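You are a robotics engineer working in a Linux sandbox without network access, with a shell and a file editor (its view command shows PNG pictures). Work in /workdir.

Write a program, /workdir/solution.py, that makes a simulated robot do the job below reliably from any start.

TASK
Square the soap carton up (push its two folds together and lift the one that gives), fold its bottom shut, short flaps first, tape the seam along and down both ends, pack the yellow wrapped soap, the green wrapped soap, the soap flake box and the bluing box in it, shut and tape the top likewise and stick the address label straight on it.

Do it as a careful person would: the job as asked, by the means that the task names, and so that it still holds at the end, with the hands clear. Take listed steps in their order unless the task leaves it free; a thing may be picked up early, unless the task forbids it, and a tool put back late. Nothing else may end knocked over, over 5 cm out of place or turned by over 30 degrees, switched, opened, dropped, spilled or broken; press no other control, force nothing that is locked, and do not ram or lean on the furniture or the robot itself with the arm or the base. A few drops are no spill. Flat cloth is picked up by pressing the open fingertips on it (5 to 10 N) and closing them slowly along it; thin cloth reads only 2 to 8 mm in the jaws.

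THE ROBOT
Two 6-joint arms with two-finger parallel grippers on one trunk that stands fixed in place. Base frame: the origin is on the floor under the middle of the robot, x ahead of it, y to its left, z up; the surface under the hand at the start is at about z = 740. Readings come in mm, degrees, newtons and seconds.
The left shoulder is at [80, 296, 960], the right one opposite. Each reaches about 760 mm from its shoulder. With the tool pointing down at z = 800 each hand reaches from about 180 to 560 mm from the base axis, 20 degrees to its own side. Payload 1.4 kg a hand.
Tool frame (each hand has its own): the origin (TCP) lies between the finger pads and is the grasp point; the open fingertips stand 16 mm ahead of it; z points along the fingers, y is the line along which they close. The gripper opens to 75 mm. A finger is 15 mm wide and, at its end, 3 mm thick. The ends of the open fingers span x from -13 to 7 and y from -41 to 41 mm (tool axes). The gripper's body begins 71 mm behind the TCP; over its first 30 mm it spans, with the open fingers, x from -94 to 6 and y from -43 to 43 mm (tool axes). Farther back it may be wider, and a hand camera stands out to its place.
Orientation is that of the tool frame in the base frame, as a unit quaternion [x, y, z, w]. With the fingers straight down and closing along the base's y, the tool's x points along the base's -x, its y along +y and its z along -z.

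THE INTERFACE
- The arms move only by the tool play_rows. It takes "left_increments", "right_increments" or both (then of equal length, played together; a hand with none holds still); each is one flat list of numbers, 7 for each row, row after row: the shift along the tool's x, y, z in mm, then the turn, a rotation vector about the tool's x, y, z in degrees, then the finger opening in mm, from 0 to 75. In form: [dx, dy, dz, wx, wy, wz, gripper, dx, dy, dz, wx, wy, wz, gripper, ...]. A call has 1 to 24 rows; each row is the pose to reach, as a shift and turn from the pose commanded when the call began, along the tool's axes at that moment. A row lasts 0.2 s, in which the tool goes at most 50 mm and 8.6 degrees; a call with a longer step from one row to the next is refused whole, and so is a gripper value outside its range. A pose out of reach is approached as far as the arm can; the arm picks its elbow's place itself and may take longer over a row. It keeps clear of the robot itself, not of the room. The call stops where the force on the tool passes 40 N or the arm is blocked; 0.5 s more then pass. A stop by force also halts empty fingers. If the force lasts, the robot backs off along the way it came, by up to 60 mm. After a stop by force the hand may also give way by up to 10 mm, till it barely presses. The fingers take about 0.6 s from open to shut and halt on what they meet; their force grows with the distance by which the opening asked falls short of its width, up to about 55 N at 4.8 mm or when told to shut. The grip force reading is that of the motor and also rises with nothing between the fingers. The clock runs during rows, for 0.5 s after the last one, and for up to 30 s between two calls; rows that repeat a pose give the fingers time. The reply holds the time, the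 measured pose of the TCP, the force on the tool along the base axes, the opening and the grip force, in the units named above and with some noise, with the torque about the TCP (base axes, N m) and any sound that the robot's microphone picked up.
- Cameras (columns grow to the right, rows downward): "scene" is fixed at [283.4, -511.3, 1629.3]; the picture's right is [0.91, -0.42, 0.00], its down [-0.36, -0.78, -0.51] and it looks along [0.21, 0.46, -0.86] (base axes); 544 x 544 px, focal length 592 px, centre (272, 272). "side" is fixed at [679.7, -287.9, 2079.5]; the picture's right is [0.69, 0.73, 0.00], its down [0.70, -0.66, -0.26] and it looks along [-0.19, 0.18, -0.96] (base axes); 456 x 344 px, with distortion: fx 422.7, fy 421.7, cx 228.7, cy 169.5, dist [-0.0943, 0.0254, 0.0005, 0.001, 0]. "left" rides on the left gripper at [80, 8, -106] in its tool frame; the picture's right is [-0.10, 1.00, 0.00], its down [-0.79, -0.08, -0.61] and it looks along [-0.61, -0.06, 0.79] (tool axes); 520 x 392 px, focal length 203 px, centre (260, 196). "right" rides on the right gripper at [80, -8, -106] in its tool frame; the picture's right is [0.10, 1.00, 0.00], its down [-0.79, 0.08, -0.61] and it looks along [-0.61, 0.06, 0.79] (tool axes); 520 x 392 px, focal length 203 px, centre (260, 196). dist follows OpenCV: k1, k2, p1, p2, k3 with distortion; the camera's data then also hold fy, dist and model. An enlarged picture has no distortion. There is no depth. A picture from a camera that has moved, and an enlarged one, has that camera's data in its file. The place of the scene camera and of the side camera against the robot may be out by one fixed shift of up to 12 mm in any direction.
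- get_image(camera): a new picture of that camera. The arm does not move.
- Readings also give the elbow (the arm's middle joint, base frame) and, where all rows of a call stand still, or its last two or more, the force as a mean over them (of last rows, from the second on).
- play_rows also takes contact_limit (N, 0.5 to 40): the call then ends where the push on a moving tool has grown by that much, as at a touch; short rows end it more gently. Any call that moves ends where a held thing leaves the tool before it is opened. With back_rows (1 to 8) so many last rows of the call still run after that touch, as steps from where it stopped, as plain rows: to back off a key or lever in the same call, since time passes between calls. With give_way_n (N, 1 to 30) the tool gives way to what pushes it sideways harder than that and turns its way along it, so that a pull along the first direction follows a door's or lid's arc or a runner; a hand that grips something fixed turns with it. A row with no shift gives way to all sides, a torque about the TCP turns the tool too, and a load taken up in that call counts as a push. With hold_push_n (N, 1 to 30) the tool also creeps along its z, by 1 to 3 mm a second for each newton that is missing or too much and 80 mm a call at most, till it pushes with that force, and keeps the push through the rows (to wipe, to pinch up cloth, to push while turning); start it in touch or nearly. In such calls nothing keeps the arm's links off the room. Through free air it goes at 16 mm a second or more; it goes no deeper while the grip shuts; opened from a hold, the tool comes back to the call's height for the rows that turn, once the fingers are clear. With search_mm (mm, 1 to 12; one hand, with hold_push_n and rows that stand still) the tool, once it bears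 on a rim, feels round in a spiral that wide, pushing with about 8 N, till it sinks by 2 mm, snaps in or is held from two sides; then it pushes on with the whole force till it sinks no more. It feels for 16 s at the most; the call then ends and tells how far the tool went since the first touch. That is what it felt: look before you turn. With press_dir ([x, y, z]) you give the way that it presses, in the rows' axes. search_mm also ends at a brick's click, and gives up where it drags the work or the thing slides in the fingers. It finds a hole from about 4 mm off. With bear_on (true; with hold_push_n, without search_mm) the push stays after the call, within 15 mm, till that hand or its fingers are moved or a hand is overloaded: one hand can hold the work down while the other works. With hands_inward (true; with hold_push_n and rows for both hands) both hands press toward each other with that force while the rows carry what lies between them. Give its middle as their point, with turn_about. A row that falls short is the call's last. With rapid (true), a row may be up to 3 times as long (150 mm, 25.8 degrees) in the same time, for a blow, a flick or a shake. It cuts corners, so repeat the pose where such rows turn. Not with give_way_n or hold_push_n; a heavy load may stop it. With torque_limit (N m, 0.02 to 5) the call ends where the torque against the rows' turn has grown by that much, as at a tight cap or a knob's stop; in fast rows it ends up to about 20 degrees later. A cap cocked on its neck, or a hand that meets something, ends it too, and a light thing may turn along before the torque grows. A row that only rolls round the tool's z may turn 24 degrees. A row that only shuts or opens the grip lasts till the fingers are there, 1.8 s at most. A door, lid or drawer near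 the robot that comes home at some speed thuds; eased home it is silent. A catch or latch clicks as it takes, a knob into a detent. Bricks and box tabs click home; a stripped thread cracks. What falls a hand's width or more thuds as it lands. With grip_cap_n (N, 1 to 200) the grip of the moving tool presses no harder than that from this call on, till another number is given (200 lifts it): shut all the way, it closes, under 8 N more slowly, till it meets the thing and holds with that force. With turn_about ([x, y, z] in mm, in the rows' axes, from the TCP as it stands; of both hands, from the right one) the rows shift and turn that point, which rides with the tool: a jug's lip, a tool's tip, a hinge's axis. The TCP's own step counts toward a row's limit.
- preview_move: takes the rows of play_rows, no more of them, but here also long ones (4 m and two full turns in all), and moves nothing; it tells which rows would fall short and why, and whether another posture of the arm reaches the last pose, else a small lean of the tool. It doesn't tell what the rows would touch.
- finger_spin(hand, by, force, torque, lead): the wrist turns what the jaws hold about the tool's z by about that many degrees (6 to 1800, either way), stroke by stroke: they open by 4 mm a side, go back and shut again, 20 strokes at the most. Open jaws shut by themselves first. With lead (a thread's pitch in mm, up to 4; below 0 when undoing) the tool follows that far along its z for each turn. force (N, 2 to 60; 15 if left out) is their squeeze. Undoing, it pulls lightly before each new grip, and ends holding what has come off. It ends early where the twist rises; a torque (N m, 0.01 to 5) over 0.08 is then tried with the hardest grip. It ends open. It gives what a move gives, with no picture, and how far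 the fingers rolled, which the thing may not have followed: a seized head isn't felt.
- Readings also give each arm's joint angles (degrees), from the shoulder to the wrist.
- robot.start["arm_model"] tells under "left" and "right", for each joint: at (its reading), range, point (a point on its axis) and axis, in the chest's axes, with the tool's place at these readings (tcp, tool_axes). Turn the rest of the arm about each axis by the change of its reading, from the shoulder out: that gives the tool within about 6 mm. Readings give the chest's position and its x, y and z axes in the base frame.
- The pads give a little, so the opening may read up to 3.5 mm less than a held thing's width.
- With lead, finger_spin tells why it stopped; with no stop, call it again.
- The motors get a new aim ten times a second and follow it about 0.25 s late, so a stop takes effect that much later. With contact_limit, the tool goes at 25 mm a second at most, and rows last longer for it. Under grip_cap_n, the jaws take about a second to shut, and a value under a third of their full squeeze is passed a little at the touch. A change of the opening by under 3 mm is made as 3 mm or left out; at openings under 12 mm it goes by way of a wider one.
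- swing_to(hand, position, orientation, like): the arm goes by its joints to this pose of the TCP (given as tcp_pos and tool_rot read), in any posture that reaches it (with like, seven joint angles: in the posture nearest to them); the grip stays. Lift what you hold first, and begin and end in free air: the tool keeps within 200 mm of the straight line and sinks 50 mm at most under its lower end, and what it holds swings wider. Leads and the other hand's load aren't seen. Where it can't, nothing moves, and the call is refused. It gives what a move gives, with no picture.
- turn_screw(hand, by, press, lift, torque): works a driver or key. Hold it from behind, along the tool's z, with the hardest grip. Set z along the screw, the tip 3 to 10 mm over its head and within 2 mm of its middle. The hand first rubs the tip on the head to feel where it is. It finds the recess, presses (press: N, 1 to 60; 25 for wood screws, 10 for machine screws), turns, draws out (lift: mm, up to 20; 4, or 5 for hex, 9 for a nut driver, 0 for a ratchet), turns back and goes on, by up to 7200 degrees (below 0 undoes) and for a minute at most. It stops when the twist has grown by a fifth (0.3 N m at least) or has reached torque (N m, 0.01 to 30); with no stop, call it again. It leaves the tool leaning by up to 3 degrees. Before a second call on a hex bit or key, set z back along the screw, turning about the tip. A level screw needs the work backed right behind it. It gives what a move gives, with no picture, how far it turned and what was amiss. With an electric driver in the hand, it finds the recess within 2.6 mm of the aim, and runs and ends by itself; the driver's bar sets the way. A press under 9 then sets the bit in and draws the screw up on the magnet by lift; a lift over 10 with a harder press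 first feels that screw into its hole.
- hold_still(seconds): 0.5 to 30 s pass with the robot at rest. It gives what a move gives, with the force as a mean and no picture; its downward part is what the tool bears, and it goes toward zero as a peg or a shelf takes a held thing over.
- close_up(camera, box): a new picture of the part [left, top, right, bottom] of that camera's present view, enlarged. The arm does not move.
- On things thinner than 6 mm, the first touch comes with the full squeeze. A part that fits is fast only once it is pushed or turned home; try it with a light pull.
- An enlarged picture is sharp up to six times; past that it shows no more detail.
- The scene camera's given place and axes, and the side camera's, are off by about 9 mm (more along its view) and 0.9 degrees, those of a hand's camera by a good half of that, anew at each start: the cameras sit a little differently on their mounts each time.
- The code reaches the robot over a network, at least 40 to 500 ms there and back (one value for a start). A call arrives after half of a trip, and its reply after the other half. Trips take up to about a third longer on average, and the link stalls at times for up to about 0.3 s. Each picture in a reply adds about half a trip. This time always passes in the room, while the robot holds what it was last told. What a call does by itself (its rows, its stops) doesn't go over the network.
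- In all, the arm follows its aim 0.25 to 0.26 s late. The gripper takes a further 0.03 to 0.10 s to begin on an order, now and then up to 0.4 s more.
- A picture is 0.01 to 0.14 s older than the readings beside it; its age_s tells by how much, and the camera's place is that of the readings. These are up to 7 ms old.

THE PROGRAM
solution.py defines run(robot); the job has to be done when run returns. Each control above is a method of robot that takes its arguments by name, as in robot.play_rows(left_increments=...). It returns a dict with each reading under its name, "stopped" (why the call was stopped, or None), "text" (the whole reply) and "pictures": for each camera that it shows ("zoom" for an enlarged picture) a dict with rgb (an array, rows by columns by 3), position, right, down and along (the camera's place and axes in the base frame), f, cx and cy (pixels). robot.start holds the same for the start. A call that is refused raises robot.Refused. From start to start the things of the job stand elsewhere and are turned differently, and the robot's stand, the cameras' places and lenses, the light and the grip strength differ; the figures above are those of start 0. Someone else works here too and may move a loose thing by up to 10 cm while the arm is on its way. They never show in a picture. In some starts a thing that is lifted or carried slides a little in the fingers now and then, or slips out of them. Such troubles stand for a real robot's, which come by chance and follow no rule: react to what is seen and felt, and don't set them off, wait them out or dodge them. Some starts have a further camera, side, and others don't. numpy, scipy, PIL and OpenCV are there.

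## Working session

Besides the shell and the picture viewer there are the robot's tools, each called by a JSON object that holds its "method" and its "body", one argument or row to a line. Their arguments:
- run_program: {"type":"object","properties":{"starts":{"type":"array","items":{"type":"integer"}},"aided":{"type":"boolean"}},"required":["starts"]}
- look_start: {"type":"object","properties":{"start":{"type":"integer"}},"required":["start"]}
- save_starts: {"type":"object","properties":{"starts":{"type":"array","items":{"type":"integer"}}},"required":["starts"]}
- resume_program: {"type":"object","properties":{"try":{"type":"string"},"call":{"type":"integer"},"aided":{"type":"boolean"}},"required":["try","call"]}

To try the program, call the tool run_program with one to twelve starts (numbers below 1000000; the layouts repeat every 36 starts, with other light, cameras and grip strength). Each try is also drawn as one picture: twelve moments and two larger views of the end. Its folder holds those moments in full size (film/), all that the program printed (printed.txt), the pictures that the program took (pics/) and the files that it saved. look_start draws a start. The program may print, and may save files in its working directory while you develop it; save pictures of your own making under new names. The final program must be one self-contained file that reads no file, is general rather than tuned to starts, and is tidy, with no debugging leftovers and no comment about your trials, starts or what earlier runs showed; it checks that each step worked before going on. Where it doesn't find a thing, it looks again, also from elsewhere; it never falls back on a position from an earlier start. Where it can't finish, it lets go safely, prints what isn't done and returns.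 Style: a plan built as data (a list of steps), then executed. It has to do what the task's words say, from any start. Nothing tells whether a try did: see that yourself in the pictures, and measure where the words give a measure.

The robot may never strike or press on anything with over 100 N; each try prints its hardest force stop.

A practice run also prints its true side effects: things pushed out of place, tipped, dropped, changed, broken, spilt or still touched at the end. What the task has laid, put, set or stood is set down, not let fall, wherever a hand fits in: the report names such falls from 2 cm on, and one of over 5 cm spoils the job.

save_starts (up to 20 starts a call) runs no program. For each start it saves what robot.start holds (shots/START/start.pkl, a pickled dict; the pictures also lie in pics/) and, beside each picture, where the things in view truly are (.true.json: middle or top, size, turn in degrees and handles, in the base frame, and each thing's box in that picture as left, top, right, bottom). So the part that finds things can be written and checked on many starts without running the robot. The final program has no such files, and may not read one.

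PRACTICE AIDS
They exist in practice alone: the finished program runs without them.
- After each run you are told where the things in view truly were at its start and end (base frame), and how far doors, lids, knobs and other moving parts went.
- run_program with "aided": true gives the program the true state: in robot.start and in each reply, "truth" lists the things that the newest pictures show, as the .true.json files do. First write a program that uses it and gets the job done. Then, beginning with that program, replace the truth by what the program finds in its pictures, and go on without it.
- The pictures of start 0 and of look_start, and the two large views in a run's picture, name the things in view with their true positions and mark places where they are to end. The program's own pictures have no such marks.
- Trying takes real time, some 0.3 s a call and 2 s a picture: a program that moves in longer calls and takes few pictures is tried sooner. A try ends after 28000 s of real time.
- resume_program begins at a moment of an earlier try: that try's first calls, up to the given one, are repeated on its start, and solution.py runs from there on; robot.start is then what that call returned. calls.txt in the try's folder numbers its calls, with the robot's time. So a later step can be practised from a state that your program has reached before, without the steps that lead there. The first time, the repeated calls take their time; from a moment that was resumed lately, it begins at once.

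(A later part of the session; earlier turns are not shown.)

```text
truly, at the end (base frame, mm): soap carton middle [367.0, -244.0, 876.0], turned -54.0 degrees; wrapped soap middle [357.0, 264.0, 759.0], turned 1.0 degrees; soap carton inside top [437.0, -193.0, 921.0], turned -54.0 degrees; wrapped soap middle [359.0, 154.0, 759.0], turned 96.0 degrees; soap flake box middle [542.0, 179.0, 759.0], turned -79.0 degrees; bluing box middle [446.0, 178.0, 756.0], turned -59.0 degrees; address label middle [645.0, 95.0, 815.0], turned -90.0 degrees; soap carton front bottom flap middle [395.0, -224.0, 953.0], turned to 53.8 degrees (shut 90.0, open 0.0); soap carton front top flap middle [367.0, -244.0, 783.0], turned to 1.0 degrees (shut 90.0, open 0.0); soap carton right bottom flap middle [486.0, -259.0, 914.0], turned to 102.7 degrees (shut 90.0, open 0.0); soap carton left bottom flap middle [391.0, -131.0, 914.0], turned to 103.0 degrees (shut 90.0, open 0.0); soap carton right wall middle [510.0, -294.0, 876.0], turned to 88.3 degrees (shut 90.0, open 0.0); soap carton back bottom flap middle [482.0, -167.0, 953.0], turned to 53.4 degrees (shut 90.0, open 0.0); soap carton left wall middle [368.0, -96.0, 876.0], turned to 88.3 degrees (shut 90.0, open 0.0); soap carton right top flap middle [509.0, -294.0, 787.0], turned to -0.0 degrees (shut 90.0, open 0.0); soap carton left top flap middle [368.0, -96.0, 787.0], turned to -0.0 degrees (shut 90.0, open 0.0)
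truly, parts that move: soap carton left bottom flap turns from 90 (shut) to 0 (open) degrees: 0 at the start, 0 to 172 on the way, 103 at the end; soap carton front bottom flap turns from 90 (shut) to 0 (open) degrees: 0 at the start, -0.4 to 90.8 on the way, 53.8 at the end; soap carton back bottom flap turns from 90 (shut) to 0 (open) degrees: 0 at the start, -1.2 to 90.3 on the way, 53.4 at the end; soap carton left wall turns from 90 (shut) to 0 (open) degrees: 2 at the start, 2 to 135 on the way, 88.3 at the end; soap carton right bottom flap turns from 90 (shut) to 0 (open) degrees: -0 at the start, -0 to 172 on the way, 102.7 at the end; soap carton back wall turns from 90 (shut) to 0 (open) degrees: 178 at the start, 45 to 178 on the way, 91.7 at the end; soap carton right wall turns from 90 (shut) to 0 (open) degrees: 2 at the start, 2 to 135 on the way, 88.3 at the end; soap carton left top flap turns from 90 (shut) to 0 (open) degrees: 0 at the start, 0 to 0 on the way, -0 at the end
make room: stopped: stopped in row 4 (left hand): the held thing left the tool; the commanded pose is now the measured one
tape the bottom: stopped: stopped in row 1 (right hand): the held thing left the tool; the commanded pose is now the measured one
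tape the bottom: the long flaps do not go down
tape the bottom: the long flaps do not go down
tape the bottom: the long flaps do not go down
Not done: tape the bottom; turn it upright; pack the yellow wrapped soap; pack the green wrapped soap; pack the soap flake box; pack the bluing box; fold the top's short flaps; fold the top's far long flap; fold the top's near long flap; tape the top; put the tape gun back; stick the label on; check the label

start 129: the program ran to its end; ended at 1671 s after 832 calls; force stops 1, the hardest at 40 N; side effects: none; picture: runs/074_start129/film.png
truly, at the start (base frame, mm): soap carton middle [541.0, -117.0, 742.0], turned -95.0 degrees; wrapped soap middle [436.0, 177.0, 759.0], turned 4.0 degrees; soap carton inside top [497.0, -113.0, 828.0], turned -95.0 degrees; wrapped soap middle [481.0, 76.0, 759.0], turned -93.0 degrees; soap flake box middle [362.0, 27.0, 759.0], turned 85.0 degrees; bluing box middle [293.0, 190.0, 756.0], turned -65.0 degrees; address label middle [577.0, 165.0, 815.0], turned -98.0 degrees; soap carton left bottom flap middle [455.0, -74.0, 749.0], turned to 0.0 degrees (shut 90.0, open 0.0); soap carton front bottom flap middle [448.0, -108.0, 742.0], turned to 0.0 degrees (shut 90.0, open 0.0); soap carton back bottom flap middle [433.0, -278.0, 752.0], turned to 0.0 degrees (shut 90.0, open 0.0); soap carton left wall middle [544.0, -82.0, 749.0], turned to 2.0 degrees (shut 90.0, open 0.0); soap carton back wall middle [526.0, -286.0, 752.0], turned to 178.0 degrees (shut 90.0, open 0.0); soap carton left top flap middle [634.0, -89.0, 749.0], turned to 0.0 degrees (shut 90.0, open 0.0); soap carton front top flap middle [635.0, -125.0, 742.0], turned to 0.0 degrees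 (shut 90.0, open 0.0); label feeder middle [603.0, 162.0, 777.0], turned -98.0 degrees; soap carton back top flap middle [620.0, -294.0, 752.0], turned to 0.0 degrees (shut 90.0, open 0.0)
truly, at the end (base frame, mm): soap carton middle [515.0, -120.0, 792.0], turned -54.0 degrees; wrapped soap middle [486.0, -163.0, 765.0], turned 127.0 degrees; wrapped soap middle [427.0, -206.0, 765.0], turned 127.0 degrees; soap flake box middle [487.0, -162.0, 803.0], turned -53.0 degrees; bluing box middle [428.0, -206.0, 800.0], turned -52.0 degrees; address label middle [411.0, -200.0, 845.0], turned -144.0 degrees; soap carton back wall middle [378.0, -226.0, 792.0], turned to 92.3 degrees (shut 90.0, open 0.0); soap carton back top flap middle [413.0, -201.0, 843.0], turned to 90.1 degrees (shut 90.0, open 0.0); soap carton right top flap middle [491.0, -238.0, 839.0], turned to 89.8 degrees (shut 90.0, open 0.0); soap carton back bottom flap middle [413.0, -201.0, 742.0], turned to 90.0 degrees (shut 90.0, open 0.0); soap carton right wall middle [517.0, -272.0, 792.0], turned to 87.7 degrees (shut 90.0, open 0.0); soap carton left top flap middle [401.0, -107.0, 828.0], turned to 105.1 degrees (shut 90.0, open 0.0); soap carton front top flap middle [480.0, -145.0, 843.0], turned to 89.7 degrees (shut 90.0, open 0.0); soap carton left wall middle [375.0, -74.0, 792.0], turned to 87.7 degrees (shut 90.0, open 0.0); soap carton left bottom flap middle [401.0, -108.0, 754.0], turned to 100.9 degrees (shut 90.0, open 0.0); red tape gun middle [513.0, -509.0, 769.0], turned -4.0 degrees
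truly, parts that move: soap carton left bottom flap turns from 90 (shut) to 0 (open) degrees: 0 at the start, 0 to 172 on the way, 100.9 at the end; soap carton front bottom flap turns from 90 (shut) to 0 (open) degrees: 0 at the start, -2.5 to 90.6 on the way, 90 at the end; soap carton back bottom flap turns from 90 (shut) to 0 (open) degrees: 0 at the start, -0.6 to 90.6 on the way, 90 at the end; soap carton left wall turns from 90 (shut) to 0 (open) degrees: 2 at the start, 2 to 135 on the way, 87.7 at the end; soap carton back wall turns from 90 (shut) to 0 (open) degrees: 178 at the start, 45 to 178 on the way, 92.3 at the end; soap carton left top flap turns from 90 (shut) to 0 (open) degrees: 0 at the start, 0 to 172 on the way, 105.1 at the end; soap carton front top flap turns from 90 (shut) to 0 (open) degrees: 0 at the start, -0.7 to 89.7 on the way, 89.7 at the end; soap carton back top flap turns from 90 (shut) to 0 (open) degrees: 0 at the start, -1.9 to 90.3 on the way, 90.1 at the end
fold the bottom's short flaps: a short flap has sprung back
fold the bottom's short flaps: a short flap has sprung back
fold the bottom's short flaps: a short flap has sprung back
turn it upright: the carton has slipped from the fingers
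pack the soap flake box: stopped: stopped in row 4 (right hand): the held thing left the tool; the commanded pose is now the measured one
pack the bluing box: the fingers missed the bluing box
The carton is packed, taped and labelled.

start 130: the program ran to its end; ended at 1227 s after 635 calls; force stops 0; side effects: none; picture: runs/074_start130/film.png
truly, at the start (base frame, mm): soap carton middle [500.0, -115.0, 742.0], turned -90.0 degrees; wrapped soap middle [375.0, 59.0, 759.0], turned -33.0 degrees; soap carton inside top [455.0, -115.0, 828.0], turned -90.0 degrees; wrapped soap middle [369.0, 181.0, 759.0], turned -29.0 degrees; soap flake box middle [572.0, 91.0, 759.0], turned -81.0 degrees; bluing box middle [479.0, 178.0, 756.0], turned 92.0 degrees; address label middle [666.0, 145.0, 815.0], turned -91.0 degrees; soap carton left bottom flap middle [410.0, -80.0, 749.0], turned to 0.0 degrees (shut 90.0, open 0.0); soap carton front bottom flap middle [406.0, -115.0, 742.0], turned to 0.0 degrees (shut 90.0, open 0.0); soap carton left wall middle [500.0, -80.0, 749.0], turned to 2.0 degrees (shut 90.0, open 0.0); soap carton back bottom flap middle [406.0, -285.0, 752.0], turned to 0.0 degrees (shut 90.0, open 0.0); soap carton right bottom flap middle [410.0, -320.0, 745.0], turned to -0.0 degrees (shut 90.0, open 0.0); soap carton back wall middle [500.0, -285.0, 752.0], turned to 178.0 degrees (shut 90.0, open 0.0); soap carton left top flap middle [590.0, -80.0, 749.0], turned to 0.0 degrees (shut 90.0, open 0.0); soap carton front top flap middle [594.0, -115.0, 742.0], turned to 0.0 degrees (shut 90.0, open 0.0); soap carton right wall middle [500.0, -320.0, 745.0], turned to 2.0 degrees (shut 90.0, open 0.0)
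truly, at the end (base frame, mm): soap carton middle [512.0, -143.0, 792.0], turned -55.0 degrees; wrapped soap middle [477.0, -184.0, 765.0], turned 125.0 degrees; soap carton inside top [442.0, -193.0, 748.0], turned -55.0 degrees; wrapped soap middle [421.0, -226.0, 765.0], turned 124.0 degrees; soap flake box middle [479.0, -184.0, 803.0], turned -56.0 degrees; bluing box middle [419.0, -225.0, 800.0], turned -55.0 degrees; address label middle [406.0, -218.0, 845.0], turned -145.0 degrees; soap carton back wall middle [371.0, -244.0, 792.0], turned to 90.2 degrees (shut 90.0, open 0.0); soap carton back top flap middle [406.0, -219.0, 843.0], turned to 90.2 degrees (shut 90.0, open 0.0); soap carton right top flap middle [487.0, -257.0, 839.0], turned to 89.9 degrees (shut 90.0, open 0.0); soap carton back bottom flap middle [406.0, -219.0, 742.0], turned to 90.0 degrees (shut 90.0, open 0.0); soap carton left top flap middle [395.0, -128.0, 828.0], turned to 104.8 degrees (shut 90.0, open 0.0); soap carton right wall middle [513.0, -292.0, 792.0], turned to 89.8 degrees (shut 90.0, open 0.0); soap carton front top flap middle [477.0, -168.0, 843.0], turned to 90.2 degrees (shut 90.0, open 0.0); soap carton left wall middle [371.0, -94.0, 792.0], turned to 89.8 degrees (shut 90.0, open 0.0); soap carton left bottom flap middle [396.0, -129.0, 752.0], turned to 98.5 degrees (shut 90.0, open 0.0)
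truly, parts that move: soap carton left bottom flap turns from 90 (shut) to 0 (open) degrees: 0 at the start, 0 to 172 on the way, 98.5 at the end; soap carton front bottom flap turns from 90 (shut) to 0 (open) degrees: 0 at the start, 0 to 91 on the way, 90 at the end; soap carton left wall turns from 90 (shut) to 0 (open) degrees: 2 at the start, 2 to 135 on the way, 89.8 at the end; soap carton back bottom flap turns from 90 (shut) to 0 (open) degrees: 0 at the start, -0.2 to 90.8 on the way, 90 at the end; soap carton right bottom flap turns from 90 (shut) to 0 (open) degrees: -0 at the start, -0 to 172 on the way, 89.7 at the end; soap carton back wall turns from 90 (shut) to 0 (open) degrees: 178 at the start, 45 to 178 on the way, 90.2 at the end; soap carton left top flap turns from 90 (shut) to 0 (open) degrees: 0 at the start, 0 to 172 on the way, 104.8 at the end; soap carton front top flap turns from 90 (shut) to 0 (open) degrees: 0 at the start, -2.2 to 90.3 on the way, 90.2 at the end
The carton is packed, taped and labelled.

start 131: the program ran to its end; ended at 1209 s after 630 calls; force stops 0; side effects: none; picture: runs/074_start131/film.png
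truly, at the start (base frame, mm): wrapped soap middle [383.0, -46.0, 759.0], turned 17.0 degrees; soap carton inside top [391.0, -326.0, 828.0], turned -66.0 degrees; wrapped soap middle [435.0, 76.0, 759.0], turned -18.0 degrees; soap flake box middle [524.0, -40.0, 759.0], turned -93.0 degrees; bluing box middle [632.0, 101.0, 756.0], turned 37.0 degrees; address label middle [664.0, -23.0, 815.0], turned -90.0 degrees; soap carton left bottom flap middle [336.0, -313.0, 749.0], turned to 0.0 degrees (shut 90.0, open 0.0); soap carton left wall middle [417.0, -276.0, 749.0], turned to 2.0 degrees (shut 90.0, open 0.0); soap carton front bottom flap middle [346.0, -346.0, 742.0], turned to 0.0 degrees (shut 90.0, open 0.0); soap carton left top flap middle [499.0, -239.0, 749.0], turned to 0.0 degrees (shut 90.0, open 0.0); soap carton front top flap middle [517.0, -269.0, 742.0], turned to 0.0 degrees (shut 90.0, open 0.0); soap carton back bottom flap middle [416.0, -501.0, 752.0], turned to 0.0 degrees (shut 90.0, open 0.0); soap carton back wall middle [502.0, -462.0, 752.0], turned to 178.0 degrees (shut 90.0, open 0.0); soap carton back top flap middle [587.0, -424.0, 752.0], turned to 0.0 degrees (shut 90.0, open 0.0); soap carton right bottom flap middle [434.0, -531.0, 745.0], turned to -0.0 degrees (shut 90.0, open 0.0)
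truly, at the end (base frame, mm): soap carton middle [384.0, -35.0, 792.0], turned -46.0 degrees; wrapped soap middle [350.0, -93.0, 765.0], turned 137.0 degrees; soap carton inside top [322.0, -96.0, 748.0], turned -46.0 degrees; wrapped soap middle [303.0, -140.0, 765.0], turned 134.0 degrees; soap flake box middle [346.0, -96.0, 803.0], turned 135.0 degrees; bluing box middle [284.0, -143.0, 799.0], turned 135.0 degrees; address label middle [664.0, -23.0, 815.0], turned -90.0 degrees; soap carton back top flap middle [265.0, -161.0, 886.0], turned to 0.6 degrees (shut 90.0, open 0.0); soap carton right top flap middle [383.0, -160.0, 861.0], turned to 59.3 degrees (shut 90.0, open 0.0); soap carton back wall middle [265.0, -162.0, 792.0], turned to 92.3 degrees (shut 90.0, open 0.0); soap carton front top flap middle [383.0, -36.0, 886.0], turned to 2.0 degrees (shut 90.0, open 0.0); soap carton right wall middle [409.0, -185.0, 792.0], turned to 87.7 degrees (shut 90.0, open 0.0); soap carton back bottom flap middle [295.0, -131.0, 742.0], turned to 90.0 degrees (shut 90.0, open 0.0); soap carton right bottom flap middle [378.0, -156.0, 745.0], turned to 89.7 degrees (shut 90.0, open 0.0); soap carton left top flap middle [269.0, -40.0, 829.0], turned to 103.7 degrees (shut 90.0, open 0.0); soap carton left wall middle [239.0, -12.0, 792.0], turned to 87.7 degrees (shut 90.0, open 0.0)
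truly, parts that move: soap carton left bottom flap turns from 90 (shut) to 0 (open) degrees: 0 at the start, 0 to 172 on the way, 97.9 at the end; soap carton left wall turns from 90 (shut) to 0 (open) degrees: 2 at the start, 2 to 135 on the way, 87.7 at the end; soap carton front bottom flap turns from 90 (shut) to 0 (open) degrees: 0 at the start, 0 to 91 on the way, 90 at the end; soap carton left top flap turns from 90 (shut) to 0 (open) degrees: 0 at the start, 0 to 172 on the way, 103.7 at the end; soap carton front top flap turns from 90 (shut) to 0 (open) degrees: 0 at the start, -17.3 to 9.2 on the way, 2 at the end; soap carton back bottom flap turns from 90 (shut) to 0 (open) degrees: 0 at the start, -0.6 to 90.6 on the way, 90 at the end; soap carton back wall turns from 90 (shut) to 0 (open) degrees: 178 at the start, 45 to 178 on the way, 92.3 at the end; soap carton back top flap turns from 90 (shut) to 0 (open) degrees: 0 at the start, -0.8 to 1.2 on the way, 0.6 at the end
pack the soap flake box: stopped: stopped in row 10 (right hand): the arm was blocked (hand on something outside); the commanded pose is now the measured one
fold the top's far long flap: the fingers missed the far flap
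fold the top's far long flap: the far flap has sprung back
look again: stopped: stopped in row 16 (left hand): the held thing left the tool; the commanded pose is now the measured one
fold the top's far long flap: the far flap has sprung back
fold the top's far long flap: the far flap has sprung back
Not done: fold the top's far long flap; fold the top's near long flap; tape the top; put the tape gun back; stick the label on; check the label

start 132: the program ran to its end; ended at 549 s after 293 calls; force stops 0; side effects: none; picture: runs/074_start132/film.png
truly, at the start (base frame, mm): soap carton middle [429.0, -124.0, 742.0], turned -71.0 degrees; wrapped soap middle [377.0, 58.0, 759.0], turned -18.0 degrees; soap carton inside top [387.0, -139.0, 828.0], turned -71.0 degrees; wrapped soap middle [456.0, 286.0, 759.0], turned -130.0 degrees; soap flake box middle [535.0, 134.0, 759.0], turned 178.0 degrees; bluing box middle [626.0, 258.0, 756.0], turned -101.0 degrees; address label middle [667.0, 88.0, 815.0], turned -65.0 degrees; soap carton left bottom flap middle [333.0, -121.0, 749.0], turned to 0.0 degrees (shut 90.0, open 0.0); soap carton front bottom flap middle [341.0, -156.0, 742.0], turned to 0.0 degrees (shut 90.0, open 0.0); soap carton left wall middle [418.0, -91.0, 749.0], turned to 2.0 degrees (shut 90.0, open 0.0); soap carton left top flap middle [502.0, -62.0, 749.0], turned to 0.0 degrees (shut 90.0, open 0.0); soap carton back bottom flap middle [397.0, -316.0, 752.0], turned to 0.0 degrees (shut 90.0, open 0.0); soap carton front top flap middle [518.0, -93.0, 742.0], turned to 0.0 degrees (shut 90.0, open 0.0); soap carton back wall middle [486.0, -285.0, 752.0], turned to 178.0 degrees (shut 90.0, open 0.0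); soap carton right bottom flap middle [412.0, -348.0, 745.0], turned to -0.0 degrees (shut 90.0, open 0.0); soap carton right wall middle [497.0, -318.0, 745.0], turned to 2.0 degrees (shut 90.0, open 0.0)
truly, at the end (base frame, mm): soap carton middle [354.0, -207.0, 876.0], turned -50.0 degrees; wrapped soap middle [344.0, 188.0, 759.0], turned 3.0 degrees; soap carton inside top [420.0, -151.0, 921.0], turned -50.0 degrees; wrapped soap middle [456.0, 286.0, 759.0], turned -130.0 degrees; soap flake box middle [535.0, 134.0, 759.0], turned 178.0 degrees; bluing box middle [550.0, 233.0, 756.0], turned -103.0 degrees; address label middle [667.0, 88.0, 815.0], turned -65.0 degrees; soap carton front bottom flap middle [387.0, -179.0, 927.0], turned to 90.6 degrees (shut 90.0, open 0.0); soap carton front top flap middle [355.0, -206.0, 783.0], turned to 1.3 degrees (shut 90.0, open 0.0); soap carton left bottom flap middle [370.0, -92.0, 914.0], turned to 101.9 degrees (shut 90.0, open 0.0); soap carton right bottom flap middle [473.0, -213.0, 915.0], turned to 101.7 degrees (shut 90.0, open 0.0); soap carton left wall middle [343.0, -59.0, 876.0], turned to 88.8 degrees (shut 90.0, open 0.0); soap carton right wall middle [500.0, -246.0, 876.0], turned to 88.8 degrees (shut 90.0, open 0.0); soap carton back bottom flap middle [456.0, -126.0, 927.0], turned to 90.6 degrees (shut 90.0, open 0.0); soap carton right top flap middle [500.0, -246.0, 787.0], turned to -0.0 degrees (shut 90.0, open 0.0); soap carton back wall middle [489.0, -98.0, 876.0], turned to 91.2 degrees (shut 90.0, open 0.0)
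truly, parts that move: soap carton left bottom flap turns from 90 (shut) to 0 (open) degrees: 0 at the start, 0 to 172 on the way, 101.9 at the end; soap carton front bottom flap turns from 90 (shut) to 0 (open) degrees: 0 at the start, -0.3 to 90.8 on the way, 90.6 at the end; soap carton left wall turns from 90 (shut) to 0 (open) degrees: 2 at the start, 2 to 134.7 on the way, 88.8 at the end; soap carton left top flap turns from 90 (shut) to 0 (open) degrees: 0 at the start, 0 to 0 on the way, -0 at the end; soap carton back bottom flap turns from 90 (shut) to 0 (open) degrees: 0 at the start, -1.8 to 90.7 on the way, 90.6 at the end; soap carton front top flap turns from 90 (shut) to 0 (open) degrees: 0 at the start, 0 to 1.5 on the way, 1.3 at the end; soap carton back wall turns from 90 (shut) to 0 (open) degrees: 178 at the start, 45.3 to 178 on the way, 91.2 at the end; soap carton right bottom flap turns from 90 (shut) to 0 (open) degrees: -0 at the start, -0 to 172 on the way, 101.7 at the end
turn it upright: stopped: left hand out of reach, approached as far as the arm can: row 3
turn it upright: stopped: left hand out of reach, approached as far as the arm can: row 3
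turn it upright: stopped: left hand out of reach, approached as far as the arm can: row 3
turn it upright: stopped: left hand out of reach, approached as far as the arm can: row 3
Not done: turn it upright; pack the yellow wrapped soap; pack the green wrapped soap; pack the soap flake box; pack the bluing box; fold the top's short flaps; fold the top's far long flap; fold the top's near long flap; tape the top; put the tape gun back; stick the label on; check the label

start 133: the program ran to its end; ended at 1068 s after 613 calls; force stops 0; side effects: none; picture: runs/074_start133/film.png
truly, at the start (base frame, mm): soap carton middle [473.0, -199.0, 742.0], turned -78.0 degrees; wrapped soap middle [420.0, 21.0, 759.0], turned -176.0 degrees; soap carton inside top [429.0, -208.0, 828.0], turned -78.0 degrees; wrapped soap middle [438.0, 186.0, 759.0], turned -104.0 degrees; soap flake box middle [554.0, 53.0, 759.0], turned -1.0 degrees; bluing box middle [579.0, 229.0, 756.0], turned -71.0 degrees; address label middle [700.0, 101.0, 815.0], turned -97.0 degrees; soap carton left bottom flap middle [378.0, -183.0, 749.0], turned to 0.0 degrees (shut 90.0, open 0.0); soap carton front bottom flap middle [381.0, -218.0, 742.0], turned to 0.0 degrees (shut 90.0, open 0.0); soap carton left wall middle [466.0, -164.0, 749.0], turned to 2.0 degrees (shut 90.0, open 0.0); soap carton left top flap middle [554.0, -146.0, 749.0], turned to 0.0 degrees (shut 90.0, open 0.0); soap carton back bottom flap middle [416.0, -384.0, 752.0], turned to 0.0 degrees (shut 90.0, open 0.0); soap carton front top flap middle [565.0, -180.0, 742.0], turned to 0.0 degrees (shut 90.0, open 0.0); soap carton back wall middle [508.0, -365.0, 752.0], turned to 178.0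 degrees (shut 90.0, open 0.0)
truly, at the end (base frame, mm): soap carton middle [499.0, -166.0, 792.0], turned -55.0 degrees; wrapped soap middle [466.0, -212.0, 765.0], turned -56.0 degrees; soap carton inside top [428.0, -215.0, 748.0], turned -55.0 degrees; wrapped soap middle [406.0, -251.0, 765.0], turned 124.0 degrees; soap flake box middle [468.0, -208.0, 803.0], turned 122.0 degrees; bluing box middle [406.0, -250.0, 800.0], turned 125.0 degrees; address label middle [395.0, -239.0, 845.0], turned -145.0 degrees; soap carton back wall middle [358.0, -267.0, 792.0], turned to 91.3 degrees (shut 90.0, open 0.0); soap carton back top flap middle [394.0, -243.0, 843.0], turned to 90.1 degrees (shut 90.0, open 0.0); soap carton left top flap middle [384.0, -150.0, 828.0], turned to 105.0 degrees (shut 90.0, open 0.0); soap carton back bottom flap middle [394.0, -243.0, 742.0], turned to 90.0 degrees (shut 90.0, open 0.0); soap carton front top flap middle [463.0, -190.0, 843.0], turned to 89.8 degrees (shut 90.0, open 0.0); soap carton right wall middle [498.0, -317.0, 792.0], turned to 88.7 degrees (shut 90.0, open 0.0); soap carton left wall middle [359.0, -116.0, 792.0], turned to 88.7 degrees (shut 90.0, open 0.0); soap carton left bottom flap middle [384.0, -151.0, 752.0], turned to 97.9 degrees (shut 90.0, open 0.0); soap carton front bottom flap middle [463.0, -190.0, 742.0], turned to 90.0 degrees (shut 90.0, open 0.0)
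truly, parts that move: soap carton left bottom flap turns from 90 (shut) to 0 (open) degrees: 0 at the start, 0 to 172 on the way, 97.9 at the end; soap carton front bottom flap turns from 90 (shut) to 0 (open) degrees: 0 at the start, -0.7 to 90.7 on the way, 90 at the end; soap carton left wall turns from 90 (shut) to 0 (open) degrees: 2 at the start, 2 to 135 on the way, 88.7 at the end; soap carton left top flap turns from 90 (shut) to 0 (open) degrees: 0 at the start, 0 to 172 on the way, 105 at the end; soap carton back bottom flap turns from 90 (shut) to 0 (open) degrees: 0 at the start, -0.2 to 90.7 on the way, 90 at the end; soap carton front top flap turns from 90 (shut) to 0 (open) degrees: 0 at the start, 0 to 89.8 on the way, 89.8 at the end; soap carton back wall turns from 90 (shut) to 0 (open) degrees: 178 at the start, 45 to 178 on the way, 91.3 at the end; soap carton back top flap turns from 90 (shut) to 0 (open) degrees: 0 at the start, -0.8 to 90.3 on the way, 90.1 at the end
The carton is packed, taped and labelled.

start 134: the program ran to its end; ended at 1514 s after 871 calls; force stops 0; side effects: none; picture: runs/074_start134/film.png
truly, at the start (base frame, mm): soap carton middle [495.0, -249.0, 742.0], turned -81.0 degrees; wrapped soap middle [470.0, 101.0, 759.0], turned 2.0 degrees; soap carton inside top [451.0, -256.0, 828.0], turned -81.0 degrees; wrapped soap middle [370.0, 197.0, 759.0], turned -160.0 degrees; soap flake box middle [506.0, -19.0, 759.0], turned 155.0 degrees; bluing box middle [337.0, 44.0, 756.0], turned 61.0 degrees; address label middle [576.0, 106.0, 815.0], turned -80.0 degrees; soap carton left bottom flap middle [401.0, -228.0, 749.0], turned to 0.0 degrees (shut 90.0, open 0.0); soap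 carton front bottom flap middle [402.0, -263.0, 742.0], turned to 0.0 degrees (shut 90.0, open 0.0); soap carton left wall middle [489.0, -214.0, 749.0], turned to 2.0 degrees (shut 90.0, open 0.0); soap carton back bottom flap middle [429.0, -431.0, 752.0], turned to 0.0 degrees (shut 90.0, open 0.0); soap carton left top flap middle [578.0, -200.0, 749.0], turned to 0.0 degrees (shut 90.0, open 0.0); soap carton back wall middle [522.0, -416.0, 752.0], turned to 178.0 degrees (shut 90.0, open 0.0); soap carton front top flap middle [588.0, -234.0, 742.0], turned to 0.0 degrees (shut 90.0, open 0.0); soap carton back top flap middle [614.0, -402.0, 752.0], turned to 0.0 degrees (shut 90.0, open 0.0)
truly, at the end (base frame, mm): soap carton middle [506.0, -143.0, 792.0], turned -40.0 degrees; wrapped soap middle [487.0, -191.0, 765.0], turned 139.0 degrees; soap carton inside top [451.0, -209.0, 748.0], turned -40.0 degrees; wrapped soap middle [444.0, -244.0, 765.0], turned -42.0 degrees; soap flake box middle [489.0, -190.0, 803.0], turned 138.0 degrees; bluing box middle [441.0, -244.0, 800.0], turned 141.0 degrees; address label middle [576.0, 106.0, 815.0], turned -80.0 degrees; soap carton back top flap middle [416.0, -249.0, 870.0], turned to 51.7 degrees (shut 90.0, open 0.0); soap carton back wall middle [394.0, -275.0, 792.0], turned to 89.9 degrees (shut 90.0, open 0.0); soap carton left top flap middle [389.0, -157.0, 828.0], turned to 104.3 degrees (shut 90.0, open 0.0); soap carton right top flap middle [511.0, -260.0, 841.0], turned to 87.3 degrees (shut 90.0, open 0.0); soap carton back bottom flap middle [422.0, -242.0, 742.0], turned to 90.0 degrees (shut 90.0, open 0.0); soap carton left wall middle [357.0, -130.0, 792.0], turned to 90.1 degrees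 (shut 90.0, open 0.0); soap carton front top flap middle [489.0, -163.0, 877.0], turned to 37.9 degrees (shut 90.0, open 0.0); soap carton left bottom flap middle [390.0, -158.0, 751.0], turned to 96.8 degrees (shut 90.0, open 0.0); soap carton right wall middle [543.0, -288.0, 792.0], turned to 90.1 degrees (shut 90.0, open 0.0)
truly, parts that move: soap carton left bottom flap turns from 90 (shut) to 0 (open) degrees: 0 at the start, 0 to 172 on the way, 96.8 at the end; soap carton front bottom flap turns from 90 (shut) to 0 (open) degrees: 0 at the start, -0.5 to 91 on the way, 90 at the end; soap carton left wall turns from 90 (shut) to 0 (open) degrees: 2 at the start, 2 to 135 on the way, 90.1 at the end; soap carton back bottom flap turns from 90 (shut) to 0 (open) degrees: 0 at the start, 0 to 90.9 on the way, 90 at the end; soap carton left top flap turns from 90 (shut) to 0 (open) degrees: 0 at the start, 0 to 172 on the way, 104.3 at the end; soap carton back wall turns from 90 (shut) to 0 (open) degrees: 178 at the start, 45 to 178 on the way, 89.9 at the end; soap carton front top flap turns from 90 (shut) to 0 (open) degrees: 0 at the start, -1.5 to 68.5 on the way, 37.9 at the end; soap carton back top flap turns from 90 (shut) to 0 (open) degrees: 0 at the start, -1 to 90.3 on the way, 51.7 at the end
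make room: the fingers missed the soap flake box
tape the bottom: stopped: stopped in row 14 (right hand): the arm was blocked; the commanded pose is now the measured one
tape the top: the tape does not run the whole way
tape the top: the tape does not run the whole way
tape the top: the tape does not run the whole way
tape the top: the tape does not run the whole way
Not done: tape the top; put the tape gun back; stick the label on; check the label
```

```bash
cd /workdir && cat src/o_tape.py src/g_gun.py
```

```text
# ---------------------------------------------------------------- taping

FOR_TAPING = gun_grasp(178, 10, True)


def gun_strain(job, gun, grasp):
    lifted = gun.shifted(55 * UP)
    return worst([Stance({"right": p}, openings={"right": 52}) for p in (gun @ grasp, (gun @ grasp).backed(70), lifted @ grasp)],
                 job.obstacles("gun"))


def bearing(job, gun, force=(0, 0, 0)):
    """The pose to command so that the held gun stands at a pose, its roller pushing with a force."""
    grasp = job.holding["right"][1]
    pose = pushing("right", gun @ grasp, GUN_WEIGHT * UP, grasp.inv()(GUN_MIDDLE))
    return pushing("right", pose, force, grasp.inv().p)


def rolled(gun, roll):
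    """The gun turned about its handle, and how high it then has to be lifted to rest on its edge."""
    return gun @ Pose((0, HANDLE_Y, 0), rx(roll)) @ Pose((0, -HANDLE_Y, 0)), 82 * abs(sin(roll)) * UP


def find_gun_again(job):
    """Whether the gun is still about where it was."""
    expected = job.gun
    pose = see_close(job, gun_model(), expected @ Pose(ROLL), 380, "right")
    job.gun = pose @ Pose(-ROLL) if pose else search(job, find_gun, "tape gun")
    return pose and np.dot(job.gun.gap(expected), (1, 2)) < 25


def take_gun(job, grasp, roll=0.0):
    rig = job.rig
    job.travel({"right": (rolled(job.gun, roll)[0] @ grasp).backed(70)}, {"right": 52}, rest=2)
    if not find_gun_again(job):
        raise Trouble("the tape gun has been moved")
    gun, lift = rolled(job.gun, roll)
    close_in(rig, "right", gun @ grasp, 42)
    along, _, height = gun.inv()(rig.pose("right").p)
    rig.set_grip("right", 30, rest=1, grip_cap_n=200)
    rig.go("right", rig.aim["right"].shifted(lift / 2), grip=0, rest=4)
    if not 17 < rig.opening("right") < 29:
        raise Trouble("the fingers missed the tape gun's handle")
    job.take_up("right", "gun", Pose((along, HANDLE_Y, height), grasp.R), GUN_BALLS)


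def release_gun(job, gun, roll=0.0):
    rig, pose = job.rig, rolled(gun, roll)[0] @ job.holding["right"][1]
    rig.go("right", pose.shifted(rolled(gun, roll)[1] / 2 - UP), step=10, rest=1)
    rig.set_grip("right", 52, may_stop=True)
    job.let_be("right", gun)
    rig.go("right", pose.backed(75), step=25)


def lay_gun(job, gun):
    job.travel({"right": bearing(job, gun.shifted(50 * UP))})
    job.rig.go("right", bearing(job, gun.shifted(8 * UP)), step=12)
    release_gun(job, gun)


def shift_gun(job, goal, slack=0.0):
    """Slides the gun to the goal, give or take the slack; where it lies far out, the hand leans and tips it."""
    middle = Pose(GUN_MIDDLE)

    def eased(x):
        dx, dy, yaw = slack * np.tanh(x[4:])
        return goal @ middle @ Pose((dx, dy, 0), rz(0.75 * yaw)) @ middle.inv()

    def stances(x):
        return [Stance({"right": (rolled(gun, roll)[0] @ gun_grasp(*x[:2], False)).backed(back)}, openings={"right": 52})
                for gun, roll in ((job.gun, x[2]), (eased(x), x[3])) for back in (0, 70)]

    x, left = tune(stances, (232, 10, 0, 0, 0, 0, 0), (5, 12, 4, 2, 0.5, 0.5, 0.5), job.obstacles("gun"))
    log('  shift gun', x, round(left, 1), np.array(job.gun.gap(goal)))  # DEV
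    take_gun(job, gun_grasp(*x[:2], False), x[2])
    first, last = (Pose.shifted(*rolled(gun, roll)) @ middle for gun, roll in ((job.gun, x[2]), (eased(x), x[3])))
    way = [first.towards(last, k) @ middle.inv() @ job.holding["right"][1] for k in np.linspace(0, 1, 6)]
    job.rig.go("right", *[pose.shifted(3 * UP) for pose in way], step=15, spin=6, rest=1)
    job.rig.settle("right", way[-1].shifted(UP), within=3, tries=2)
    release_gun(job, eased(x), x[3])


def handy_gun_pose(job, near):
    """The nearest pose in which the gun lies free and can be held as taping needs."""
    middle, others, best = Pose(GUN_MIDDLE), job.obstacles("gun") + working_zone(job.work), (np.inf, None)
    changes = itertools.product(range(-140, 41, 20), range(-60, 161, 20), range(-12, 67, 6))
    for cost, x, y, yaw in sorted((math.hypot(x, y) / 25 + abs(yaw) / 12, x, y, yaw) for x, y, yaw in changes):
        if cost > best[0]:
            break
        gun = (near @ middle @ Pose(R=rz(yaw))).shifted((x, y, 0)) @ middle.inv()
        if job.rig.room("right", gun @ FOR_TAPING) < 0 or not job.table.holds(gun([ROLL, (-225, HANDLE_Y, 0)]), 10).all():
            continue
        crowded = max(0, 15 - clearances(placed(gun, GUN_BALLS), others).min())
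        best = min(best, (cost + gun_strain(job, gun, FOR_TAPING) + crowded, gun), key=lambda option: option[0])
    if not best[1]:
        raise Trouble("no place to take the tape gun from")
    return best[1]


def ready_gun(job):
    for _ in range(3):
        if gun_strain(job, job.gun, FOR_TAPING) < 10:
            return
        shift_gun(job, handy_gun_pose(job, job.gun))
        find_gun_again(job)
    raise Trouble("the tape gun does not come to lie within reach")


def return_gun(job):
    for attempt in range(3):
        far, turned = (job.gun @ Pose(GUN_MIDDLE)).gap(job.gun_home @ Pose(GUN_MIDDLE))
        log('  gun from home', round(far), round(turned))  # DEV
        if far < (38 if attempt else 25) and turned < (23 if attempt else 15):
            return
        shift_gun(job, job.gun_home, 22 / (1 + attempt / 2))
        find_gun_again(job)
    raise Trouble("the tape gun is not back in its place")


def far_hold(box, x, gap=0.0):
    """The closed left hand on the far flap, out of the gun's way."""
    return touching(leaning(box, *x[1:]), box((66, limited(x[0], 105), LONG_HINGE + BOARD / 2)), UP, gap)


def far_hold_plan(job):
    box = job.carton.pose
    guns = [gun_at(box, *place) for place in ((40, 12, 85), (123, 12, 46), (136, -56, 42), (165, -30, 46))]

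    def stances(x):
        return [Stance({"left": far_hold(box, x), "right": gun @ FOR_TAPING}, carton_blocks(box, SHUT), {"right": 22},
                       placed(gun, GUN_BALLS)) for gun in guns]

    x, left = tune(stances, (60, 40, 40, -60), (60, 25, 25, 40), job.obstacles("carton", "gun"))
    log('  far hold', x, round(left, 1))  # DEV
    return functools.partial(far_hold, box, x)


def run_tape(job, across, hold):
    """Rolls the tape up the right end, along the seam and down the left end, and cuts it.
    The left hand keeps the flaps down: across the seam at first, then on the far flap."""
    rig, box, top, steep, low = job.rig, job.carton.pose, -3.0, 86, 42

    def gun(along, height, rise, push=0.0, press=0.0):
        return bearing(job, gun_at(box, along, top + height, rise), box.R @ vec(0, push, -press))

    def roller():
        return (box.inv() @ rig.pose("right") @ job.holding["right"][1].inv()).p - (0, 0, LONG_HINGE + BOARD / 2)

    def holding(pose, push, press):
        return pushing("left", pose, box.R @ vec(0, push, -press))

    job.travel({"right": gun(-165, -45, steep)}, rest=1)
    dev_gun(job, 'ready')  # DEV
    rig.go("right", gun(-160, -54, steep), gun(-140, -54, steep), step=15)
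    rig.both([{"right": gun(-135, -54, steep, 6), "left": holding(across, -2.5, 12)}], step=10, rest=1)
    right_end = roller()[1]
    dev_gun(job, 'wall')  # DEV
    rig.go("right", gun(right_end, -18, steep, 6), step=10)
    rig.heard.clear()
    rig.go("right", gun(right_end, 18, steep, 4.5), step=5)
    dev_gun(job, 'over')  # DEV
    rig.both([{"right": gun(right_end + 23, 24, steep), "left": holding(across, 0, 12)}], step=10)
    rig.go("right", gun(right_end + 25, 12, steep, 0.5, 5), step=8)
    dev_gun(job, 'down')  # DEV
    rig.go("right", gun(-25, 12, 90, 0.5, 5), step=14)
    top += roller()[2] - ROLLER
    dev_gun(job, 'mid')  # DEV
    rig.go("left", across.shifted(25 * UP), step=25)
    job.travel({"left": hold(25)}, {"left": 0})
    rig.go("left", hold(), holding(hold(), 0, 9), step=12, rest=1)
    rig.go("right", gun(40, 12, 85, 0.5, 5), gun(112, 12, 48, 0.5, 5), step=14)
    dev_gun(job, 'end')  # DEV
    left_end = right_end + 2 * (HALF_LENGTH + BOARD / 2 + ROLLER) - 1
    for landing in (-8, -14):
        rig.go("right", gun(left_end + 4, 12, low, 0.5, 4), gun(left_end + 15, 8, low, 0, 2), step=6)
        dev_gun(job, 'drop')  # DEV
        rig.go("right", gun(left_end + 14, landing - 2, low), gun(left_end + 4, landing, low), step=8)
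        dev_gun(job, 'off')  # DEV
        rig.both([{"right": gun(left_end, landing, low, -5.5), "left": holding(hold(), 2, 9)}], step=8, rest=1)
        dev_gun(job, 'wall2')  # DEV
        rig.go("right", gun(left_end, -40, low, -5.5), step=10)
        dev_gun(job, 'half')  # DEV
        if roller()[2] < -24:
            break
    whole = "rip" in rig.heard and "snap" not in rig.heard
    rig.go("right", gun(left_end, -60, low, -5.5), step=10, rest=1)
    dev_gun(job, 'bottom')  # DEV
    rig.both([{"right": gun(left_end + 8, -58, low), "left": holding(hold(), 0, 9)}], step=15)
    dev_gun(job, 'c0')  # DEV
    rig.go("right", gun(left_end + 25, -50, 55), step=15)
    dev_gun(job, 'c1')  # DEV
    rig.go("left", hold(20), hold(20).shifted(box.R @ vec(45, 0, 45)), step=25)
    dev_gun(job, 'c2')  # DEV
    rig.go("right", gun(left_end + 45, 20, 55), gun(165, 65, 80), gun(60, 70, 90), step=25)
    dev_gun(job, 'cut')  # DEV
    return whole


def tape_shows(job):
    """Whether tape is seen all along the seam and well down both ends, more orange or shinier than the card beside it."""
    top, wall = LONG_HINGE + BOARD / 2, HALF_LENGTH + BOARD / 2
    spots = [(y, top) for y in np.linspace(-105, 105, 8)] + [(side * wall, top - depth) for side in (-1, 1) for depth in (14, 32)]
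    points = job.carton.pose([[(x, y, z) for x in (-45, -9, 0, 9, 45)] for y, z in spots])
    normals = np.array([UP if z == top else np.sign(y) * job.carton.pose.R[:, 1] for y, z in spots])
    views, contrasts = job.rig.look_at(job.carton.pose.p, 380), []
    for view in views:
        logs = np.log(view.sample(cv2.blur(view.rgb, (3, 3)), points) + 8.0)
        excess = np.median(logs[:, 1:4], axis=1) - logs[:, [0, 4]].mean(1)
        contrast = np.maximum(excess[:, 0] - excess[:, 2], excess[:, 0])
        behind = hidden(view.pose.p, points.reshape(-1, 3), job.carton.blocks()).reshape(points.shape[:2])
        rays = view.pose.p - points[:, 2]
        facing = (normals * rays).sum(1) > 0.17 * np.linalg.norm(rays, axis=1)
        contrasts.append(np.where((view.sees(points) & ~behind).all(1) & facing, contrast, -np.inf))
    log('  tape', *['%s %s' % (v.camera[0], np.round(100 * np.maximum(c, -0.99)).astype(int)) for v, c in zip(views, contrasts)])  # DEV
    keep(job, 'tape', views, job.carton.model(), job.carton.pose, 380)  # DEV
    best = np.max(contrasts, axis=0)
    return ((best > 0.12) | np.isinf(best)).all()


def tape(job):
    ready_gun(job)
    across, hold = press_flaps_shut(job), far_hold_plan(job)
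    take_gun(job, FOR_TAPING)
    rest = job.gun
    job.rig.go("right", bearing(job, rest.shifted(60 * UP)), step=20)
    unbroken = run_tape(job, across, hold)
    job.pressing = False
    lay_gun(job, rest)
    stand_back(job)
    see_carton(job, reach=32, swing=10)
    if not (tape_shows(job) and unbroken):
        raise Trouble("the tape does not run the whole way")

# ---------------------------------------------------------------- the tape gun

# Its frame: origin in the roller, x from the handle toward the roller, z up as it lies on the table.
ROLLER, ROLL, HANDLE_Y, GUN_WEIGHT, GUN_MIDDLE = 12.0, vec(-106, 58, 0), 30.0, 4.5, vec(-125, 50, 0)
GUN_BALLS = np.array([[0, 0, z, 12] for z in (-17, 0, 17)] + [[-11, 20, z, 6] for z in (-20, 0, 20)]
                     + [[ROLL[0] + 40 * cos(a), ROLL[1] + 40 * sin(a), z, 16] for a in range(0, 360, 40) for z in (-14, 14)]
                     + [[x, HANDLE_Y, 2, 16] for x in (-180, -215, -250, -284)]
                     + [[x, 8, -24, 6] for x in (-30, -60, -90)], float)


def gun_grasp(back, tilt, flipped):
    """The hand on the handle, in the gun's frame; flipped, its camera looks from over the roll."""
    return Pose((-back, HANDLE_Y, -4), ry(-tilt) @ DOWN @ rz(180 * flipped))


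def gun_at(box, along, height, rise):
    """The gun over the seam: roller at this place against the carton's top, handle raised by rise."""
    x = vec(0, -cos(rise), -sin(rise))
    return box @ Pose((0, along, LONG_HINGE + BOARD / 2 + height), np.column_stack([x, np.cross((-1, 0, 0), x), (-1, 0, 0)]))
```

```bash
cd /workdir && W=230 dev/lg 074 128 "--- 10 " | grep -v "^ 35\|^ 72" | head -48
```

```text
--- 10 tape the bottom
 shift gun [232.1 14 0 -0.5 0 0 0 ] 0.1 [28 18]
 v0411_thing m=0.82 sr [532.5 -576.8 769 ] moved 2 0.9 red tape gun err [1.1 1.6 0 ] -1.1 tilt 0
 v0433_thing m=0.82 sr [509.8 -594.9 769 ] moved 3 1.6 red tape gun err [0.9 0.7 0 ] -0.8 tilt 0
 v0441_carton m=0.30 slr [427.8 -191.2 876.5] 34.7 moved 2 0.3 err [0.9 -0.6 0.5] 0.1 TRUE [426.9 -190.7 876 ] yaw 34.6 top [0 0 -100] walls 89.1 {'bb': 43, 'fb': 42, 'lb': 103, 'rb': 103}
 LAG l 96 F 16.4 press_flaps_shut
 pressed l t=450 p [375.8 -117.3 946.5] err [30.5 -41.9 71.6] [-12.8 -10.2 0.2] F [1.8 -1.8 16.2] op 54.3 room 41
 pressed r t=450 p [385.9 -680.4 825.4] err [-4.5 3.9 -6.9] [0.4 0.6 -0.3] F [0.5 -0.2 -2.1] op 51.7 room 14
 v0449_carton m=0.29 slr [427 -189.8 876.5] 34.4 moved 2 0.3 err [0.9 1.2 0.5] -0.5 TRUE [426.1 -190.9 876 ] yaw 34.9 top [0 0 -100] walls 88.9 {'bb': 90, 'fb': 91, 'lb': 103, 'rb': 103}
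 far hold [62.4 39.2 41.8 -59.6] 0.0
 v0460_thing m=1.00 sr [508.3 -594.1 769 ] moved 2 0.4 red tape gun err [-0.4 1.3 0 ] -0.5 tilt 0
STOP ['stopped in row 1 (right hand): the held thing left the tool; the commanded pose is now the measured one']
 LAG r 424 F 1.1 travel
TROUBLE tape the bottom stopped: stopped in row 1 (right hand): the held thing left the tool; the commanded pose is now the measured one [('tape', 2540), ('run_tape', 2466), ('travel', 1342), ('travel', 829), ('follow', 615)]
 l t=478 p [382.4 -124.7 958.8] err [37.1 -49.2 83.9] [-15.9 -11.9 0.6] F [-1 0.5 2.9] op 55.2 room 41
 r t=478 p [467 -645.4 842.5] err [0 0 0] [0 0 0] F [-0.4 1 0.4] op 0.0 room 8
 LAG l 90 F 2.0 let_go
 weak 0.20
 v0489_carton m=0.24 slr [432 -196.2 876.5] 34.7 moved 8 0.3 err [-0 2.9 0.5] -0.2 TRUE [432 -199.2 876 ] yaw 34.9 top [0 0 -100] walls 88.4 {'bb': 53, 'fb': 54, 'ft': 1, 'lb': 103, 'rb': 103}
 searched tape gun 0.47676993255773453
 shift gun [232.2 16.8 -2.5 -0.3 0 0 0 ] 0.1 [20 0]
 v0532_thing m=0.88 sr [511.2 -608.2 769 ] moved 2 0.7 red tape gun err [-0.2 1.1 0 ] -0.3 tilt 0
 v0553_thing m=0.79 sr [495.5 -611.2 769 ] moved 5 0.4 red tape gun err [0.2 0.7 0 ] -0.9 tilt 0
 LAG l 91 F 2.6 travel
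 v0561_carton m=0.24 slr [432.8 -197.8 876.5] 34.4 moved 2 0.3 err [1 1.5 0.5] -0.5 TRUE [431.8 -199.3 876 ] yaw 34.9 top [0 0 -100] walls 88.4 {'bb': 53, 'fb': 54, 'lb': 103, 'rb': 103}
 LAG l 102 F 5.1 press_flaps_shut
 LAG l 128 F 4.0 press_flaps_shut
 pressed l t=570 p [387.8 -132.3 974.6] err [37.6 -51.4 102 ] [-17.2 -13.4 -0.4] F [0.3 -1.5 3.7] op 55.1 room 41
 pressed r t=570 p [374.1 -700.9 833 ] err [2.1 0 0.3] [-0.1 -0.2 0.1] F [1.3 -1.3 -1.2] op 51.7 room 14
TROUBLE tape the bottom the long flaps do not go down [('tape', 2536), ('press_flaps_shut', 2309)]
 l t=570 p [387.8 -132.3 974.6] err [37.6 -51.4 102 ] [-17.2 -13.4 -0.4] F [0.3 -1.5 3.7] op 55.1 room 41
 r t=570 p [374.1 -700.9 833 ] err [2.1 0 0.3] [-0.1 -0.2 0.1] F [1.3 -1.3 -1.2] op 51.7 room 14
 LAG l 83 F 5.9 let_go
 v0578_carton m=0.24 slr [431.2 -195.5 876.5] 35.0 moved 3 0.6 err [-0.8 3.7 0.5] 0.0 TRUE [432 -199.2 876 ] yaw 34.9 top [0 0 -100] walls 88.3 {'bb': 53, 'fb': 54, 'ft': 1, 'lb': 103, 'rb': 103}
 LAG l 93 F 5.7 travel
 v0584_carton m=0.26 slr [431.2 -195.5 876.5] 35.0 moved 0 0.0 err [-0.5 3.8 0.5] 0.0 TRUE [431.8 -199.3 876 ] yaw 34.9 top [0 0 -100] walls 88.3 {'bb': 53, 'fb': 54, 'ft': 1, 'lb': 103, 'rb': 103}
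 LAG l 102 F 1.4 press_flaps_shut
 LAG l 126 F 4.7 press_flaps_shut
 pressed l t=593 p [385 -128.8 974 ] err [37.1 -49.6 100.9] [-16.8 -12.8 0.2] F [-2.2 3.3 2.6] op 55.1 room 42
 pressed r t=593 p [252.5 -354.3 951.4] err [-2.5 0.7 -0.6] [-0.3 0.2 -0 ] F [0.2 -2 0.5] op 51.7 room 23
TROUBLE tape the bottom the long flaps do not go down [('tape', 2536), ('press_flaps_shut', 2309)]
 l t=593 p [385 -128.8 974 ] err [37.1 -49.6 100.9] [-16.8 -12.8 0.2] F [-2.2 3.3 2.6] op 55.1 room 42
 r t=593 p [252.5 -354.3 951.4] err [-2.5 0.7 -0.6] [-0.3 0.2 -0 ] F [0.2 -2 0.5] op 51.7 room 23
 LAG l 82 F 3.7 let_go
 v0601_carton m=0.24 slr [430.5 -197 876.5] 34.7 moved 2 0.3 err [-1.2 2.2 0.5] -0.2 TRUE [431.7 -199.2 876 ] yaw 34.9 top [0 0 -100] walls 88.3 {'bb': 53, 'fb': 54, 'lb': 103, 'rb': 103}
 LAG l 91 F 5.4 travel
 v0607_carton m=0.25 slr [430.5 -195.5 876.5] 34.7 moved 2 0.0 err [-1 3.8 0.5] -0.2 TRUE [431.5 -199.3 876 ] yaw 34.9 top [0 0 -100] walls 88.3 {'bb': 53, 'fb': 54, 'lb': 103, 'rb': 103}
 LAG l 100 F 0.9 press_flaps_shut
```

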